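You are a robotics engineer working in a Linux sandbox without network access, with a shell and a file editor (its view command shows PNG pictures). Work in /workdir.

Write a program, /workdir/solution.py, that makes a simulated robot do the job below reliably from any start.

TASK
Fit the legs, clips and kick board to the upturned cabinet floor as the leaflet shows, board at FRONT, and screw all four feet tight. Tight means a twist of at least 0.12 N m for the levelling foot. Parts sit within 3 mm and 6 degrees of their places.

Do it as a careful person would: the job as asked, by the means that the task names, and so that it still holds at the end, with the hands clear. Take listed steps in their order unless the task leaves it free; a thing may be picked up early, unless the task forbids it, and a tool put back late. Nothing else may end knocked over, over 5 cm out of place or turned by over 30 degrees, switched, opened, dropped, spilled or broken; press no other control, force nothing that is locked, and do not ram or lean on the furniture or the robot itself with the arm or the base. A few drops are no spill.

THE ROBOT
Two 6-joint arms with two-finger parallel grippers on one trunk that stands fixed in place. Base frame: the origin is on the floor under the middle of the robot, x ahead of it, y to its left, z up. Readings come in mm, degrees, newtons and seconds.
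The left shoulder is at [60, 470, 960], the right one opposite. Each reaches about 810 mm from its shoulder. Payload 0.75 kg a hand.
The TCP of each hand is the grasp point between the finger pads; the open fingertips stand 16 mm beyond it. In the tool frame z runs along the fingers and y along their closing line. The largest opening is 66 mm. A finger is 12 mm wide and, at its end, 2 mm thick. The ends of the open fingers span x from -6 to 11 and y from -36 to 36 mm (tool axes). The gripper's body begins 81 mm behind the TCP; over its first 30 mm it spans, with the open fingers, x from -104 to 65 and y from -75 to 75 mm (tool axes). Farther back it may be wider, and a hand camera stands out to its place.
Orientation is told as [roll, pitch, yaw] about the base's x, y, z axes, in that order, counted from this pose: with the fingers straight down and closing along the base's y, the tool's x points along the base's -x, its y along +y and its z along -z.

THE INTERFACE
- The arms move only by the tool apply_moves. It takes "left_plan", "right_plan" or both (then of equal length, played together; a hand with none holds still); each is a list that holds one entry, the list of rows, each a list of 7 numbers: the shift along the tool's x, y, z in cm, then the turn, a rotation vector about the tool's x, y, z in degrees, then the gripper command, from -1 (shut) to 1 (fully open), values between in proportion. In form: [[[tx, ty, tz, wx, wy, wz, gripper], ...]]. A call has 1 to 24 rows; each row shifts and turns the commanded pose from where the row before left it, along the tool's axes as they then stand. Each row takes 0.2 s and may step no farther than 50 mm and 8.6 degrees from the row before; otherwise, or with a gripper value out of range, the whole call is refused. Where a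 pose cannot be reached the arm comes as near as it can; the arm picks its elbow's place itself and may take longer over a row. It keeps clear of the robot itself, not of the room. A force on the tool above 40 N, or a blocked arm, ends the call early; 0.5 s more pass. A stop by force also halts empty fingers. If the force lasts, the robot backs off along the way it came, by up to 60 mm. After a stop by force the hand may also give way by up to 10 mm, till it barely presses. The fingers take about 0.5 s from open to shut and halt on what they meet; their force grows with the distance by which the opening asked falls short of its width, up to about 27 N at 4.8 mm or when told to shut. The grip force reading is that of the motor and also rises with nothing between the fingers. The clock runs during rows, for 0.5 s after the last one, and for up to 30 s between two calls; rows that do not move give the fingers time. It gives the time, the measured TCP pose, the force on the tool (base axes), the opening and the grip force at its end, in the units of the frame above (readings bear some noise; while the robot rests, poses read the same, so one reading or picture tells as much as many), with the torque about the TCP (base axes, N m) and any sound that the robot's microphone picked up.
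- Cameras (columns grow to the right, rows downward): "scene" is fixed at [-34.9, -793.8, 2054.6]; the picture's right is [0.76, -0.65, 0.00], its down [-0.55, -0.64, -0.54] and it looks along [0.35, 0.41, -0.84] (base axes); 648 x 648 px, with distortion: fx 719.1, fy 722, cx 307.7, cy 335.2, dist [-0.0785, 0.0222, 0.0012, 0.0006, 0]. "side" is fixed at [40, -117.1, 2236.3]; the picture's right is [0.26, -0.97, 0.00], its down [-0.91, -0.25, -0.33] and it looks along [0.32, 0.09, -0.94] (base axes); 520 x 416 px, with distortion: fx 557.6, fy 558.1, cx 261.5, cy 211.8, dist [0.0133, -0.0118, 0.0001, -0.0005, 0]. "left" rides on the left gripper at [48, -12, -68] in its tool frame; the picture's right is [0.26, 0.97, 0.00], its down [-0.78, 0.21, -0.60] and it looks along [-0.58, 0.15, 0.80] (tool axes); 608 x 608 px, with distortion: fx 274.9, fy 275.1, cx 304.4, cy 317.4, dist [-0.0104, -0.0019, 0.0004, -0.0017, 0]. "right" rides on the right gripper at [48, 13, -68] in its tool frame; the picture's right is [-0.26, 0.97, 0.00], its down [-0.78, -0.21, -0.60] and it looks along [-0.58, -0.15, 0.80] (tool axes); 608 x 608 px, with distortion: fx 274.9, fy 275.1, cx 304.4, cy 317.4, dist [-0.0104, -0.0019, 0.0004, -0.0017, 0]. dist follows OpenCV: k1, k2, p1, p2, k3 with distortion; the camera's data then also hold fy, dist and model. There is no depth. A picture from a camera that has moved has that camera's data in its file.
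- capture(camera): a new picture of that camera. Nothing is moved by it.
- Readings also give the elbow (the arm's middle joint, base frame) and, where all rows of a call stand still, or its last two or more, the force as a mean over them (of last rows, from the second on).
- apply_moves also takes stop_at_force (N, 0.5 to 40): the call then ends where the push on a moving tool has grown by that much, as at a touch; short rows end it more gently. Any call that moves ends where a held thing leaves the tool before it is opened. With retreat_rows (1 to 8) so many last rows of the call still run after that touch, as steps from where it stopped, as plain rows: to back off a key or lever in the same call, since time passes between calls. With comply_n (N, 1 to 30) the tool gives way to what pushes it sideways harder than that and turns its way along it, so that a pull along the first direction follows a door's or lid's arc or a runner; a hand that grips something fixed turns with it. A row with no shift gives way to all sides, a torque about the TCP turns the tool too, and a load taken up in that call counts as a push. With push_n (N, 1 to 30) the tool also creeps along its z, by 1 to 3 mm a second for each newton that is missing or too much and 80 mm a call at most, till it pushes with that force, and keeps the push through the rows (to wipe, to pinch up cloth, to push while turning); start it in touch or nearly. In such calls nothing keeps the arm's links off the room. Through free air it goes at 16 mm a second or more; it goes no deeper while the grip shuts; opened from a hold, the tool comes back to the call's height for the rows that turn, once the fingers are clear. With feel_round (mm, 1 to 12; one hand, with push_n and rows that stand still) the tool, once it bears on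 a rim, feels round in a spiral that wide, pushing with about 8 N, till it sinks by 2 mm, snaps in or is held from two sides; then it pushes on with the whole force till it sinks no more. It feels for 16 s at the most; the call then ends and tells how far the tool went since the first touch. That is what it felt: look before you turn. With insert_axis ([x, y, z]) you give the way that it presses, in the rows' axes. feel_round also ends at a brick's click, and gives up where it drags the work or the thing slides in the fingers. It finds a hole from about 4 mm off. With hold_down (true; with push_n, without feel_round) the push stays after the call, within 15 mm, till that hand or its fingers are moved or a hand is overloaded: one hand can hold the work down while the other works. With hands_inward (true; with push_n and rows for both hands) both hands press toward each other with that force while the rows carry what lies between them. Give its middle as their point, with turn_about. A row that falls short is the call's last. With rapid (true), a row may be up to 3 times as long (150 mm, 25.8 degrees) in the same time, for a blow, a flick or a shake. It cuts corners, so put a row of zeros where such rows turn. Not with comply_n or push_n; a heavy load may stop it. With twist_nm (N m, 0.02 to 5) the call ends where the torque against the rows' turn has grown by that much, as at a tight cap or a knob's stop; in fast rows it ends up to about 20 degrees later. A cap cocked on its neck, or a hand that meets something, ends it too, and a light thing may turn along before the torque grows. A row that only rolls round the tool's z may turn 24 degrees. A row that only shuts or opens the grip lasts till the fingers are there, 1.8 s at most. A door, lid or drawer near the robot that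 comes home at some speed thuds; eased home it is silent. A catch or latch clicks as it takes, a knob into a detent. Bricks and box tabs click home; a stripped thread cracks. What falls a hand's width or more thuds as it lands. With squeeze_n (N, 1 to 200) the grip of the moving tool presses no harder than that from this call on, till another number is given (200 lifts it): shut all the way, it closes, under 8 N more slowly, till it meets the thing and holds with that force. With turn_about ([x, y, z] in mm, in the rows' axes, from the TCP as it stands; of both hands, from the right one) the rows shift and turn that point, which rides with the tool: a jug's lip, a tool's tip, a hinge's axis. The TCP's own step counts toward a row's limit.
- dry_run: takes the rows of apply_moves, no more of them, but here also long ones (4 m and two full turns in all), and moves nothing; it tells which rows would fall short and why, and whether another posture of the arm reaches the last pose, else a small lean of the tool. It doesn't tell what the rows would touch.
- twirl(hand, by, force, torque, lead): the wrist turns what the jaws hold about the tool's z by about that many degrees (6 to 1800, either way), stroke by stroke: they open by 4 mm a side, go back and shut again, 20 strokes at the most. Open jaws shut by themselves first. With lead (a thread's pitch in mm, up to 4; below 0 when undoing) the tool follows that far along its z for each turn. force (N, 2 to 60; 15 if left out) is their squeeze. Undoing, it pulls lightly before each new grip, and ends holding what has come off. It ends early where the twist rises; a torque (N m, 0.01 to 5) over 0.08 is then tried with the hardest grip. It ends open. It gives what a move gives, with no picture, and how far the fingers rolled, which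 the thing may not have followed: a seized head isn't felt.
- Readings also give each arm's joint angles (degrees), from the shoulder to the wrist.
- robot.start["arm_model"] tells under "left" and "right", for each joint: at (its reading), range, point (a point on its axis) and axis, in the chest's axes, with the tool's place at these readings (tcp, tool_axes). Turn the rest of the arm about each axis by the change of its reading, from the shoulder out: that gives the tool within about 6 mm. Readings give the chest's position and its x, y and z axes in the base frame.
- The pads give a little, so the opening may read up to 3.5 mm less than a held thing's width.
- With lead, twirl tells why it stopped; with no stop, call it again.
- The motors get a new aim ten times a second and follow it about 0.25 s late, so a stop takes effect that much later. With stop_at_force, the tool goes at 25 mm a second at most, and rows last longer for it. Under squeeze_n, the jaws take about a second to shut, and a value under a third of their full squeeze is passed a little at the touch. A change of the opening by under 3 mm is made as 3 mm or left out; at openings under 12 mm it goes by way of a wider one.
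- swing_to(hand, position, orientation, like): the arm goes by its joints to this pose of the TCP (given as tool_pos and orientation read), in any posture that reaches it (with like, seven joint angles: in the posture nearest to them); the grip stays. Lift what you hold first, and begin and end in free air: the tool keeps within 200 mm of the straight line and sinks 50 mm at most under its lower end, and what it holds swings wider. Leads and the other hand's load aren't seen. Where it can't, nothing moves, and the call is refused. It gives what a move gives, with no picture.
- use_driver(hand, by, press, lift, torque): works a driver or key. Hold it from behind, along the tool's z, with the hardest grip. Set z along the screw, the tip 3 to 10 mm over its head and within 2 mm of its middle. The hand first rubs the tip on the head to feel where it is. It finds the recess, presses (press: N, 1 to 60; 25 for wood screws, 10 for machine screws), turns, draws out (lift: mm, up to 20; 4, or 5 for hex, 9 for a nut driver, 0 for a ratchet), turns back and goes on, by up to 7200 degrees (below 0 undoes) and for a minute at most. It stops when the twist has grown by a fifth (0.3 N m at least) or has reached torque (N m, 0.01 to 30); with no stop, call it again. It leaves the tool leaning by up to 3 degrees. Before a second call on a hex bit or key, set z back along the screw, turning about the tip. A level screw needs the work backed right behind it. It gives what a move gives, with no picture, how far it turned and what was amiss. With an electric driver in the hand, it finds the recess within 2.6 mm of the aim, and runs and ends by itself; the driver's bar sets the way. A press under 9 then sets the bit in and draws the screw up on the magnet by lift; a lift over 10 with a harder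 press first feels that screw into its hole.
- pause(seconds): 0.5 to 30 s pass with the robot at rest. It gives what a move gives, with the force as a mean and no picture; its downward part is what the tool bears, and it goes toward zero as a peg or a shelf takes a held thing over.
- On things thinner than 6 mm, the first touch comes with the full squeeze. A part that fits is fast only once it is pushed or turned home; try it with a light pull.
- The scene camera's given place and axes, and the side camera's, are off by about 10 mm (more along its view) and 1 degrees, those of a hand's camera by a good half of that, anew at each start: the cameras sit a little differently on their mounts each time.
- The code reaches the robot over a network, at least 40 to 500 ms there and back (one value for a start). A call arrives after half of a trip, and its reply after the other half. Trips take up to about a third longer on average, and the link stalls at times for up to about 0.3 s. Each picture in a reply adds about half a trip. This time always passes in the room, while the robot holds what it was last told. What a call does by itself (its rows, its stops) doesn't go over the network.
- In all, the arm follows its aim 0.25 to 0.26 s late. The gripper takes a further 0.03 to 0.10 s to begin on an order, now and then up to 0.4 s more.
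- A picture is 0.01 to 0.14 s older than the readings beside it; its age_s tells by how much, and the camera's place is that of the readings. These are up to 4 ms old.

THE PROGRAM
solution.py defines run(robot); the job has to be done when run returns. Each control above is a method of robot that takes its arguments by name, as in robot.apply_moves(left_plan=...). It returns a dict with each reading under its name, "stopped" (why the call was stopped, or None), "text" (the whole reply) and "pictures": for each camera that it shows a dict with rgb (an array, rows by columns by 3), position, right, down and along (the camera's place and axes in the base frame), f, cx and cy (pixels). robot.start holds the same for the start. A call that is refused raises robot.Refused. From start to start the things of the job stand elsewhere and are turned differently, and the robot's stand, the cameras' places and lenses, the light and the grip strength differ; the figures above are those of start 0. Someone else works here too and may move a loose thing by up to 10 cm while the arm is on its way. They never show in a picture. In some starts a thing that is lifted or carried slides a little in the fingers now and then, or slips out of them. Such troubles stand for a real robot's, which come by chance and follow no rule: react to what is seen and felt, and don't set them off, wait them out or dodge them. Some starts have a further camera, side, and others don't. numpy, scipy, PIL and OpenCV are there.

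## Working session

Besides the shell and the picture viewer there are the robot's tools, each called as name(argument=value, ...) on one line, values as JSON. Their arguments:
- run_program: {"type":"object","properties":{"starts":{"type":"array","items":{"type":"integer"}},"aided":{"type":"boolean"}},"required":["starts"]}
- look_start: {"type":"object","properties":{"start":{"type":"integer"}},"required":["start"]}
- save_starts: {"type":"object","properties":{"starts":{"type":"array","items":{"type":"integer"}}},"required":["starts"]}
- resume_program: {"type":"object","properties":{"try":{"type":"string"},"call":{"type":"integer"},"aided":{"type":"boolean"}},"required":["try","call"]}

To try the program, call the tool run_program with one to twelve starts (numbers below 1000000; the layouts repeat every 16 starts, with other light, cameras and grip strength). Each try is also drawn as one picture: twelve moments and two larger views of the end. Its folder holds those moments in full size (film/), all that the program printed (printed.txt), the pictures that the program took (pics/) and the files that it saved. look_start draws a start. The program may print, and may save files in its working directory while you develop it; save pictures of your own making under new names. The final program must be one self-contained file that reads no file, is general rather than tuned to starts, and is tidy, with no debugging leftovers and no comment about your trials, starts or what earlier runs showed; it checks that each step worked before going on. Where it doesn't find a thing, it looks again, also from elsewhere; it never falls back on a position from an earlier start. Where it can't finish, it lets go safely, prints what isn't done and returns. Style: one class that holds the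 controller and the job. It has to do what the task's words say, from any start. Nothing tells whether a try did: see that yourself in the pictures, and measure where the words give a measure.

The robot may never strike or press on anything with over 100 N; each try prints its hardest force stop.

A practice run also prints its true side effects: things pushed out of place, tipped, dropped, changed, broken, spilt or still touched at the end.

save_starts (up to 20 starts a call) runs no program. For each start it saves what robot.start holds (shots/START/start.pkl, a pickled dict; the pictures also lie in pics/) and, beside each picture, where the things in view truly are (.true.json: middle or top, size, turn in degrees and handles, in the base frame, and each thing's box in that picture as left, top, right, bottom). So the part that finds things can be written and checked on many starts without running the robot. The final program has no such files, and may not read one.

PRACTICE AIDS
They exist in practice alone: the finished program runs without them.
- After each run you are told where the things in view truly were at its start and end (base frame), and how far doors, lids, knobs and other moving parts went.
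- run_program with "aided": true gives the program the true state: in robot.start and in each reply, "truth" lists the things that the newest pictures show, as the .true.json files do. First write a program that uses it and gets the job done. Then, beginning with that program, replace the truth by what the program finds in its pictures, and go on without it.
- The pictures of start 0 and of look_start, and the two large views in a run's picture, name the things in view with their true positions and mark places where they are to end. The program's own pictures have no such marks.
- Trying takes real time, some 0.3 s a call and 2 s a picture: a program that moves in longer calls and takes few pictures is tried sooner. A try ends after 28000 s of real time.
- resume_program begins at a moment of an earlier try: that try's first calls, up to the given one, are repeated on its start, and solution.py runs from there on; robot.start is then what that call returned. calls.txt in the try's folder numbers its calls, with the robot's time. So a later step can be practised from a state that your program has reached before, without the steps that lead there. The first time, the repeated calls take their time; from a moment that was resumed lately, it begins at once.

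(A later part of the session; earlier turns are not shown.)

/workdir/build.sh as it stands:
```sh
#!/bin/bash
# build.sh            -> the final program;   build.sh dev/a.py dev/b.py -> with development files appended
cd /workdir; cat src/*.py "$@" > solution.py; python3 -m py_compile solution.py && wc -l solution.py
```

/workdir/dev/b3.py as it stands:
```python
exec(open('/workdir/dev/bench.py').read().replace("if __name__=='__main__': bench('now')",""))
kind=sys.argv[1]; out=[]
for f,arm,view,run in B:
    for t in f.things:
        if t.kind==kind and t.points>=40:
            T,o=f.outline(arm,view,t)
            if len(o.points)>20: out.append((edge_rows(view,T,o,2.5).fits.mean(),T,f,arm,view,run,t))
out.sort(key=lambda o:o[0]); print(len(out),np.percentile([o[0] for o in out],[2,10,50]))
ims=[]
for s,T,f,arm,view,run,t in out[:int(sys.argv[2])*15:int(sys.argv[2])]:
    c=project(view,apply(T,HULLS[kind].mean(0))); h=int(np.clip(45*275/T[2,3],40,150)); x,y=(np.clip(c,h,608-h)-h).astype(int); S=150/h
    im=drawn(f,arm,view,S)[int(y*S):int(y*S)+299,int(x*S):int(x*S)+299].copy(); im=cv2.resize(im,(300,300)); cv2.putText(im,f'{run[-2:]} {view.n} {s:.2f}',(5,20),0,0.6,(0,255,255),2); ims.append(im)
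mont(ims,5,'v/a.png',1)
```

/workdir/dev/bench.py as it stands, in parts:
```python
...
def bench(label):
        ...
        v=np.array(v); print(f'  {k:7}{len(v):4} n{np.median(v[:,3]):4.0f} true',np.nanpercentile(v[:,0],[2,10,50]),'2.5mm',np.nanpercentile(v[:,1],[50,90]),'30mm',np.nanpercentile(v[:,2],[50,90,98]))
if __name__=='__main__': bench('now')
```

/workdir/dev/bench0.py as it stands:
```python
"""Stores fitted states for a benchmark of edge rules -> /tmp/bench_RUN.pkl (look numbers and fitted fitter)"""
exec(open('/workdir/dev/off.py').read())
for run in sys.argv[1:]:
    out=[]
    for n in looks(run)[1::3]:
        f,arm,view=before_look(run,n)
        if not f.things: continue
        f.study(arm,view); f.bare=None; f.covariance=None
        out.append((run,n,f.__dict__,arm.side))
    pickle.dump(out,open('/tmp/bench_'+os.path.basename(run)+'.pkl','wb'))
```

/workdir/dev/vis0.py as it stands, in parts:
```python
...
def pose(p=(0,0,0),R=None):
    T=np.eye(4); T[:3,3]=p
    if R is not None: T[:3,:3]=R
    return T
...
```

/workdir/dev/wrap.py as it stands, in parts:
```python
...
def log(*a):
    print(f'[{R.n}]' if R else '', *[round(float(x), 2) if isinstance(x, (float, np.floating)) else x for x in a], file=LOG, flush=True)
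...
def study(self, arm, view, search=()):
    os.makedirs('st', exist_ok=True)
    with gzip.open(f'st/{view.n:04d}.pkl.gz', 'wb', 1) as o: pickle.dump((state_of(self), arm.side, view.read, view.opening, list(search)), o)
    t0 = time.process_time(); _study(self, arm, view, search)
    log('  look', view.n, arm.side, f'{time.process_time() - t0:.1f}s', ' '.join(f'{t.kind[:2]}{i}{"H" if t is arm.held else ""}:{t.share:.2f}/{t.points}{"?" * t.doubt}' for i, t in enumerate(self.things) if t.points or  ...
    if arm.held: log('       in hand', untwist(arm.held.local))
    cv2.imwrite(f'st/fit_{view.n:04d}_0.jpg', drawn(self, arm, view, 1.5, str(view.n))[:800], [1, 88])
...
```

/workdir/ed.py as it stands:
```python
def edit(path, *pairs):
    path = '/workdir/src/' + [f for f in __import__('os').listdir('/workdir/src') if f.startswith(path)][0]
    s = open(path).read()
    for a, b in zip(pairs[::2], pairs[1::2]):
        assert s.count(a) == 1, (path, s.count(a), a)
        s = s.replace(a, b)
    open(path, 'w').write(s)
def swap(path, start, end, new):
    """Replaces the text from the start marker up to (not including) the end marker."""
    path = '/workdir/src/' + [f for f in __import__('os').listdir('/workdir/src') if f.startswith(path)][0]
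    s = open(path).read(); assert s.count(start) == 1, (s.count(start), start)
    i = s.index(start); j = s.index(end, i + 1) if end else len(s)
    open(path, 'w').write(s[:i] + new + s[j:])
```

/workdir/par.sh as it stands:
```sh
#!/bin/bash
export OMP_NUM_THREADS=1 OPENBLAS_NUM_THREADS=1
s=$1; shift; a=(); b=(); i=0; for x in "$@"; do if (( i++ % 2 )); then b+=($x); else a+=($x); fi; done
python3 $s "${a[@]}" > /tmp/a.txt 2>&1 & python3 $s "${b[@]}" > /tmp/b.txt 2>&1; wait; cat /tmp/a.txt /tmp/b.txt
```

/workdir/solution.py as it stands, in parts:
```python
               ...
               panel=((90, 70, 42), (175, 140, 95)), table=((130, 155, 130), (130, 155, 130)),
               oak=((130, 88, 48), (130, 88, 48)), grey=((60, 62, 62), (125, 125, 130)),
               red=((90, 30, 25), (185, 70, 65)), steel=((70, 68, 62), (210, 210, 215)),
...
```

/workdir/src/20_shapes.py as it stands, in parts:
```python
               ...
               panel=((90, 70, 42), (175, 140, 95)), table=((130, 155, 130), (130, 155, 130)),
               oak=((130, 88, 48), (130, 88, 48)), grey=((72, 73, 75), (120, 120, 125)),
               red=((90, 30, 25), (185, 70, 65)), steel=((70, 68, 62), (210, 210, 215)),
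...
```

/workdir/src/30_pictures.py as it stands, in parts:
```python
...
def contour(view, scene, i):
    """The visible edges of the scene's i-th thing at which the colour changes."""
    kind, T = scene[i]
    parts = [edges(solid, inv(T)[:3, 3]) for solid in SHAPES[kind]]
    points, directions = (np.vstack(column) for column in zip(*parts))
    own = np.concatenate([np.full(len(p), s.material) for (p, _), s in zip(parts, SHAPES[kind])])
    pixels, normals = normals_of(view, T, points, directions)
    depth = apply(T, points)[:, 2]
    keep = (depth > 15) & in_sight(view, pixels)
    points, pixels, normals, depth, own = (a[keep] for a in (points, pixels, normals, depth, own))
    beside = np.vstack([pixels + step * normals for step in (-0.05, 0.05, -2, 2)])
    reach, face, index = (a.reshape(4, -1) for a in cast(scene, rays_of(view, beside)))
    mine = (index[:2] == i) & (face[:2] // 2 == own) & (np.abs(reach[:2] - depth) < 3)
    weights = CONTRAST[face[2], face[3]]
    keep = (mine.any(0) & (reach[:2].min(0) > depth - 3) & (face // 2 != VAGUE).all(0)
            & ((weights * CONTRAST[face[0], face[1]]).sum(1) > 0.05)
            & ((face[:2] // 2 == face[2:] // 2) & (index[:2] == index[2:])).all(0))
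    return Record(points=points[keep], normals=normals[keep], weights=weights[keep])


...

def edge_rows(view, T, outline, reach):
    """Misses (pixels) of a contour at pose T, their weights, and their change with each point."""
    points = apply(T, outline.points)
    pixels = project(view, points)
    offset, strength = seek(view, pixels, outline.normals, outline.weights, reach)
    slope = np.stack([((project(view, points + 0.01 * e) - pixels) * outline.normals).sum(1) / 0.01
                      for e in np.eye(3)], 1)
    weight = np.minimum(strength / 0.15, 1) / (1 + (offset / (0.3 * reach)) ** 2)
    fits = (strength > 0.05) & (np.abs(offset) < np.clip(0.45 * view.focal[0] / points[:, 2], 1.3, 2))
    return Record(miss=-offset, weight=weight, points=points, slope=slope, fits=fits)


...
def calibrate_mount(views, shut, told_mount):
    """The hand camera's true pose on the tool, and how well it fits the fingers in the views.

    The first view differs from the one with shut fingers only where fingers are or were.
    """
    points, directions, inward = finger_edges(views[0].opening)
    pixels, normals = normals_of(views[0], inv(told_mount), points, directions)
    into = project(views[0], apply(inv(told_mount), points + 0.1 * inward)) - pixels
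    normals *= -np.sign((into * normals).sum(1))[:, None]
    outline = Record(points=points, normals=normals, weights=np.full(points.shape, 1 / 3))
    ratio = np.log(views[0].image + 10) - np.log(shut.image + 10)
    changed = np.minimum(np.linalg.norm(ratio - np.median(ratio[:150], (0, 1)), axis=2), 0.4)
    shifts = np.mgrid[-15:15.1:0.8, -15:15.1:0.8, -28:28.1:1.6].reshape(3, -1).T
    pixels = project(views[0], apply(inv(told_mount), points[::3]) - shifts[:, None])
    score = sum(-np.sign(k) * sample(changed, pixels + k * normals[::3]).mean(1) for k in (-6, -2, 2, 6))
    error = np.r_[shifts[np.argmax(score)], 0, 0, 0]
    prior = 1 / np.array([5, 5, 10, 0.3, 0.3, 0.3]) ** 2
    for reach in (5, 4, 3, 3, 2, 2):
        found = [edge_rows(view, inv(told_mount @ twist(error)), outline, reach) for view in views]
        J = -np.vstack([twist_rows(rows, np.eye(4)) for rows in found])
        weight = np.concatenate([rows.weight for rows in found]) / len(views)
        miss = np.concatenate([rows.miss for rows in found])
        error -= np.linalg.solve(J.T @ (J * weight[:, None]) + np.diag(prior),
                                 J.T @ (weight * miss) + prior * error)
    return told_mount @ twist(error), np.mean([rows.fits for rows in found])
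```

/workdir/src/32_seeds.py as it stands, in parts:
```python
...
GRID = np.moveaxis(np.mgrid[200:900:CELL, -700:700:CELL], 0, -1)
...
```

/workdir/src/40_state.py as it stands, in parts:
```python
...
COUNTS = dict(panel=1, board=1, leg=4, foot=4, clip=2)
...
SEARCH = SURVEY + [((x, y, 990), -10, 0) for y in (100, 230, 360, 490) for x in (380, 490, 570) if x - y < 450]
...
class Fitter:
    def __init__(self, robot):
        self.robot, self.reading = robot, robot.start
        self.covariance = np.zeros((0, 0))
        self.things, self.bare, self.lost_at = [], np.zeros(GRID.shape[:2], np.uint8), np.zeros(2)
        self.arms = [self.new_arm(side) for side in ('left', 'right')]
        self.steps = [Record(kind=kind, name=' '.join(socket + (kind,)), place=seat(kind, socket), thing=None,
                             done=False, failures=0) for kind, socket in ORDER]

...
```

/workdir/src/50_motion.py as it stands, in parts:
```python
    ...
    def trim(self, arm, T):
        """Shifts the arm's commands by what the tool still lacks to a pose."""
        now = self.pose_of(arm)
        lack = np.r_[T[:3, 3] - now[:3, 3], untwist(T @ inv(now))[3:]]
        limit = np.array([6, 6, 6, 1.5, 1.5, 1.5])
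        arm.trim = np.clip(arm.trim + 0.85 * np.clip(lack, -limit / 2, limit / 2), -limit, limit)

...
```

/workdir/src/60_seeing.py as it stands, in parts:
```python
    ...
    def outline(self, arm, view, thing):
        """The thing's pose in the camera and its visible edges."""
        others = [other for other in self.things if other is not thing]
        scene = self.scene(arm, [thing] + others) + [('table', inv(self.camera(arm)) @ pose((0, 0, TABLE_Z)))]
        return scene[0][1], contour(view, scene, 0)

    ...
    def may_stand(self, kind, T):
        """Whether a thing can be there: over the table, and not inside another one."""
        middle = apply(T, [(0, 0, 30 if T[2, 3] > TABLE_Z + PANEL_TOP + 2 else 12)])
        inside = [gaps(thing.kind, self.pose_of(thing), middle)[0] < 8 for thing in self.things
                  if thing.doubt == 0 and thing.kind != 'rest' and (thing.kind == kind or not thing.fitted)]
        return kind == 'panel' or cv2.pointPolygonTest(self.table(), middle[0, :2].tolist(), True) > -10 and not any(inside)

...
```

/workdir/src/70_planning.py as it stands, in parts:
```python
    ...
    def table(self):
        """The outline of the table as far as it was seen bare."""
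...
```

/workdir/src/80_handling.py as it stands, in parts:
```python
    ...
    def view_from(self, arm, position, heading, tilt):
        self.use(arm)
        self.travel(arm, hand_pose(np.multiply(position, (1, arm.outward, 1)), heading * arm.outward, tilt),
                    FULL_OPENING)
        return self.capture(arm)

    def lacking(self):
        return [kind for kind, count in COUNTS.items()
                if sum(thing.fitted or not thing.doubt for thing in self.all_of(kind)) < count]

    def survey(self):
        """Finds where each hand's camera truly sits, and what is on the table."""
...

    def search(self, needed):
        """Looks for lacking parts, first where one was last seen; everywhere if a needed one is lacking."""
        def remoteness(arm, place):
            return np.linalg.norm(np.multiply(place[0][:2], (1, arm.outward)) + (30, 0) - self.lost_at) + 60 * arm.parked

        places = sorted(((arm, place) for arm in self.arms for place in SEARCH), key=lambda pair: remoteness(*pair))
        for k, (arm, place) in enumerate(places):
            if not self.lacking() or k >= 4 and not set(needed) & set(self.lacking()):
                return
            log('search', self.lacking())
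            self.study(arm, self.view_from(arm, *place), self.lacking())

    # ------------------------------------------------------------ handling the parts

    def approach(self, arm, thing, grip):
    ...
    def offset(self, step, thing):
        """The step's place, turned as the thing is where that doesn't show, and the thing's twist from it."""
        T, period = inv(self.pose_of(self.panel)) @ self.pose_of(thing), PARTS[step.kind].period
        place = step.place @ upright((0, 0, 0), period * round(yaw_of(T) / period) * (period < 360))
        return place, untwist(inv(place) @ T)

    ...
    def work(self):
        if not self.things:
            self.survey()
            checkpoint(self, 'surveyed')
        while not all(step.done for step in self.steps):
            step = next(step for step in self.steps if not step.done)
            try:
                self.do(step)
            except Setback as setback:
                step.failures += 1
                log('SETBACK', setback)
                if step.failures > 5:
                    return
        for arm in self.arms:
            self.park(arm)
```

View /workdir/v/a.png

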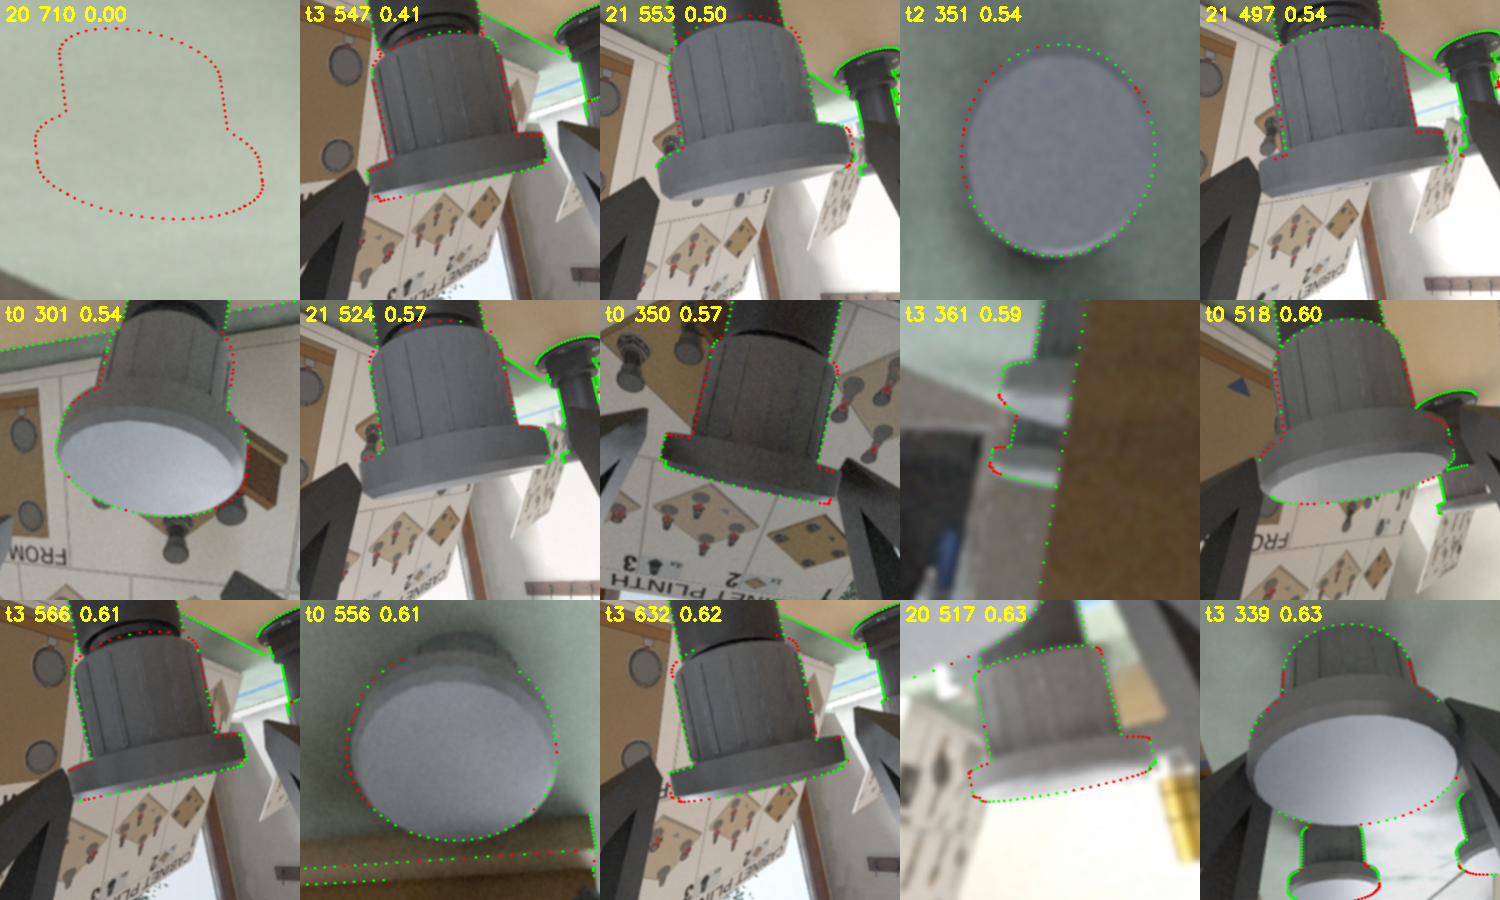

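```bash
cd /workdir && python3 - <<'E'
from ed import *
edit('20', "grey=((72, 73, 75), (120, 120, 125)),", "grey=((60, 62, 62), (125, 125, 130)),")
edit('30', "    return Record(points=points[keep], normals=normals[keep], weights=weights[keep])",
"""    inner = (index[2] == index[3]) & (face[2] // 2 == face[3] // 2)
    return Record(points=points[keep], normals=normals[keep], weights=weights[keep], inner=inner[keep])""",
'''    """Misses (pixels) of a contour at pose T, their weights, and their change with each point."""''',
'''    """Misses (pixels) of a contour at pose T, their weights, and their change with each point.

    An edge between two faces of one material counts only where the light brings it out.
    """''',
"    return Record(miss=-offset, weight=weight, points=points, slope=slope, fits=fits)",
"""    keep = (strength > FAINT) | ~outline.inner | outline.inner.all()
    return Record(miss=-offset[keep], weight=weight[keep], points=points[keep], slope=slope[keep], fits=fits[keep])""",
"def edge_rows(", "FAINT = 0.15\n\n\ndef edge_rows(",
"weights=np.full(points.shape, 1 / 3))", "weights=np.full(points.shape, 1 / 3),\n                     inner=np.zeros(len(points), bool))")
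E
sed -i "s/        f.study(arm,view); f.bare/        for t in f.things: t.trust=getattr(t,'trust',0.8)\n        f.study(arm,view); f.bare/" dev/bench0.py
./par.sh dev/bench0.py runs/016_start20 runs/016_start21 runs/015_start0 runs/015_start3
cat > dev/b2.py <<'E'
exec(open('/workdir/dev/bench.py').read().replace("if __name__=='__main__': bench('now')",""))
for FAINT in (-1,0.15): bench(str(FAINT))
E
python3 dev/b2.py
```

```text
-1
  board   105 n  76 true [0.41 0.61 0.83] 2.5mm [0.3  0.73] 30mm [0.09 0.24 0.47]
  boardH    7 n  58 true [0.65 0.71 0.93] 2.5mm [0.04 0.1 ] 30mm [0.02 0.08 0.11]
  clip    105 n  79 true [0.39 0.61 0.84] 2.5mm [0.26 0.42] 30mm [0.1  0.24 0.38]
  clipH    16 n 170 true [0.76 0.77 0.82] 2.5mm [0.24 0.31] 30mm [0.07 0.12 0.16]
  foot    381 n  92 true [0.54 0.64 0.79] 2.5mm [0.35 0.66] 30mm [0.07 0.2  0.31]
  footH    22 n  77 true [0.63 0.65 0.75] 2.5mm [0.21 0.37] 30mm [0.06 0.11 0.18]
  leg     194 n  62 true [0.53 0.72 0.91] 2.5mm [0.23 0.7 ] 30mm [0.09 0.25 0.44]
  legH     29 n  89 true [0.65 0.69 0.83] 2.5mm [0.28 0.38] 30mm [0.11 0.25 0.31]
  panel   246 n 158 true [0.72 0.84 0.94] 2.5mm [0.31 0.58] 30mm [0.09 0.17 0.3 ]
  rest    131 n 155 true [0.53 0.63 0.77] 2.5mm [0.37 0.69] 30mm [0.09 0.28 0.49]
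0.15
  board   105 n  76 true [0.43 0.63 0.86] 2.5mm [0.32 0.74] 30mm [0.1  0.25 0.52]
  boardH    7 n  58 true [0.67 0.74 0.93] 2.5mm [0.04 0.1 ] 30mm [0.03 0.08 0.11]
  clip    105 n  79 true [0.53 0.71 0.9 ] 2.5mm [0.3  0.48] 30mm [0.12 0.26 0.38]
  clipH    16 n 170 true [0.84 0.85 0.9 ] 2.5mm [0.28 0.36] 30mm [0.09 0.15 0.19]
  foot    381 n  92 true [0.57 0.68 0.83] 2.5mm [0.38 0.7 ] 30mm [0.08 0.22 0.33]
  footH    22 n  77 true [0.64 0.65 0.77] 2.5mm [0.26 0.45] 30mm [0.07 0.13 0.19]
  leg     194 n  62 true [0.53 0.72 0.91] 2.5mm [0.23 0.7 ] 30mm [0.09 0.25 0.44]
  legH     29 n  89 true [0.65 0.69 0.83] 2.5mm [0.28 0.38] 30mm [0.11 0.25 0.31]
  panel   246 n 158 true [0.76 0.88 0.97] 2.5mm [0.34 0.61] 30mm [0.1  0.19 0.34]
  rest    131 n 155 true [0.58 0.69 0.82] 2.5mm [0.42 0.74] 30mm [0.11 0.34 0.59]
```

```bash
cd /workdir && for d in runs/015* runs/016* runs/007_start1 runs/007_start15 runs/007_start9; do echo $d $(ls -l --time-style=+%H:%M:%S $d/pics | awk 'NR==2{print $6}') $(ls -l --time-style=+%H:%M:%S $d/st 2>/dev/null | awk 'NR==2{a=$6} END{print a, $6}') $(ls -l --time-style=+%H:%M:%S $d/calls.txt | awk '{print $6}'); done; awk '/look/ {s+=$5} END{print s}' runs/016_start20/debug.txt; grep -c look runs/016_start20/debug.txt; nproc; ps aux --sort=-%cpu | head -5
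```

```text
runs/015_start0 00:00:00 18:53:36 19:12:48 00:00:00
runs/015_start1 00:00:00 18:53:40 18:57:33 00:00:00
runs/015_start2 00:00:00 18:53:38 19:04:28 00:00:00
runs/015_start3 00:00:00 18:53:40 19:16:50 00:00:00
runs/016_start20 00:00:00 19:42:22 20:06:33 00:00:00
runs/016_start21 00:00:00 19:42:25 20:08:22 00:00:00
runs/007_start1 00:00:00 00:00:00
runs/007_start15 00:00:00 00:00:00
runs/007_start9 00:00:00 00:00:00
141.4
162
2
USER       PID %CPU %MEM    VSZ   RSS TTY      STAT START   TIME COMMAND
root         1  0.3  0.3  66256 13736 ?        S<Ll 16:37   0:44 /process_api --firecracker-init --addr 0.0.0.0:2024 --max-ws-buffer-size 32768 --block-local-connections --log-vsock-port 5002 --control-vsock-port 5001 --listen-vsock-port 2024 --tcp-readiness-only --auth-required
root       677  0.3  0.0      0     0 ?        I    16:37   0:41 [kdamond.0]
root        43  0.0  0.0      0     0 ?        SN   16:37   0:03 [khugepaged]
```

```bash
cd /workdir && python3 - <<'E'
from ed import *
edit('30', "FAINT = 0.15\n\n\ndef edge_rows(", "def edge_rows(", "(strength > FAINT)", "(strength > 0.15)")
edit('50', "arm.trim + 0.85 * np.clip", "arm.trim + 0.5 * np.clip",
 '''"""Shifts the arm's commands by what the tool still lacks to a pose."""''', '''"""Shifts the arm's commands by half of what the tool still lacks to a pose."""''')
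edit('60', '''        """Whether a thing can be there: over the table, and not inside another one."""''',
'''        """Whether a thing can be there: not inside another one, and over the table, whose far
        part may be lost in glare."""''',
"        return kind == 'panel' or cv2.pointPolygonTest(self.table(), middle[0, :2].tolist(), True) > -10 and not any(inside)",
"""        margin = max(cv2.pointPolygonTest(self.table(), (middle[0, 0] - back, middle[0, 1]), True) for back in (0, 150))
        return kind == 'panel' or (margin > -10 or kind == 'clip') and not any(inside)""")
swap('80', "    def search(self, needed):", "    # ------------------------------------------------------------ handling the parts", '''    def search(self, needed):
        """Looks for lacking parts around where one was last missed, and everywhere for a needed one."""
        def remoteness(arm, place):
            return np.linalg.norm(np.multiply(place[0][:2], (1, arm.outward)) + (30, 0) - self.lost_at) + 60 * arm.parked

        places = sorted(((arm, place) for arm in self.arms for place in SEARCH), key=lambda pair: remoteness(*pair))
        fresh, self.sought_at = self.lost_at is not self.sought_at, self.lost_at
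        for k, (arm, place) in enumerate(places):
            if not set(self.lacking()) & set(COUNTS if fresh and k < 4 else needed):
                return
            log('search', self.lacking())
            self.study(arm, self.view_from(arm, *place), self.lacking())

''')
edit('40', "self.things, self.bare, self.lost_at = [], np.zeros(GRID.shape[:2], np.uint8), np.zeros(2)",
"self.things, self.bare = [], np.zeros(GRID.shape[:2], np.uint8)\n        self.lost_at = self.sought_at = np.array([500.0, 0.0])")
edit('80', "            self.survey()\n", "            self.survey()\n            self.search(COUNTS)\n")
E
./build.sh dev/rec.py dev/wrap.py
```

```text
1896 solution.py
```

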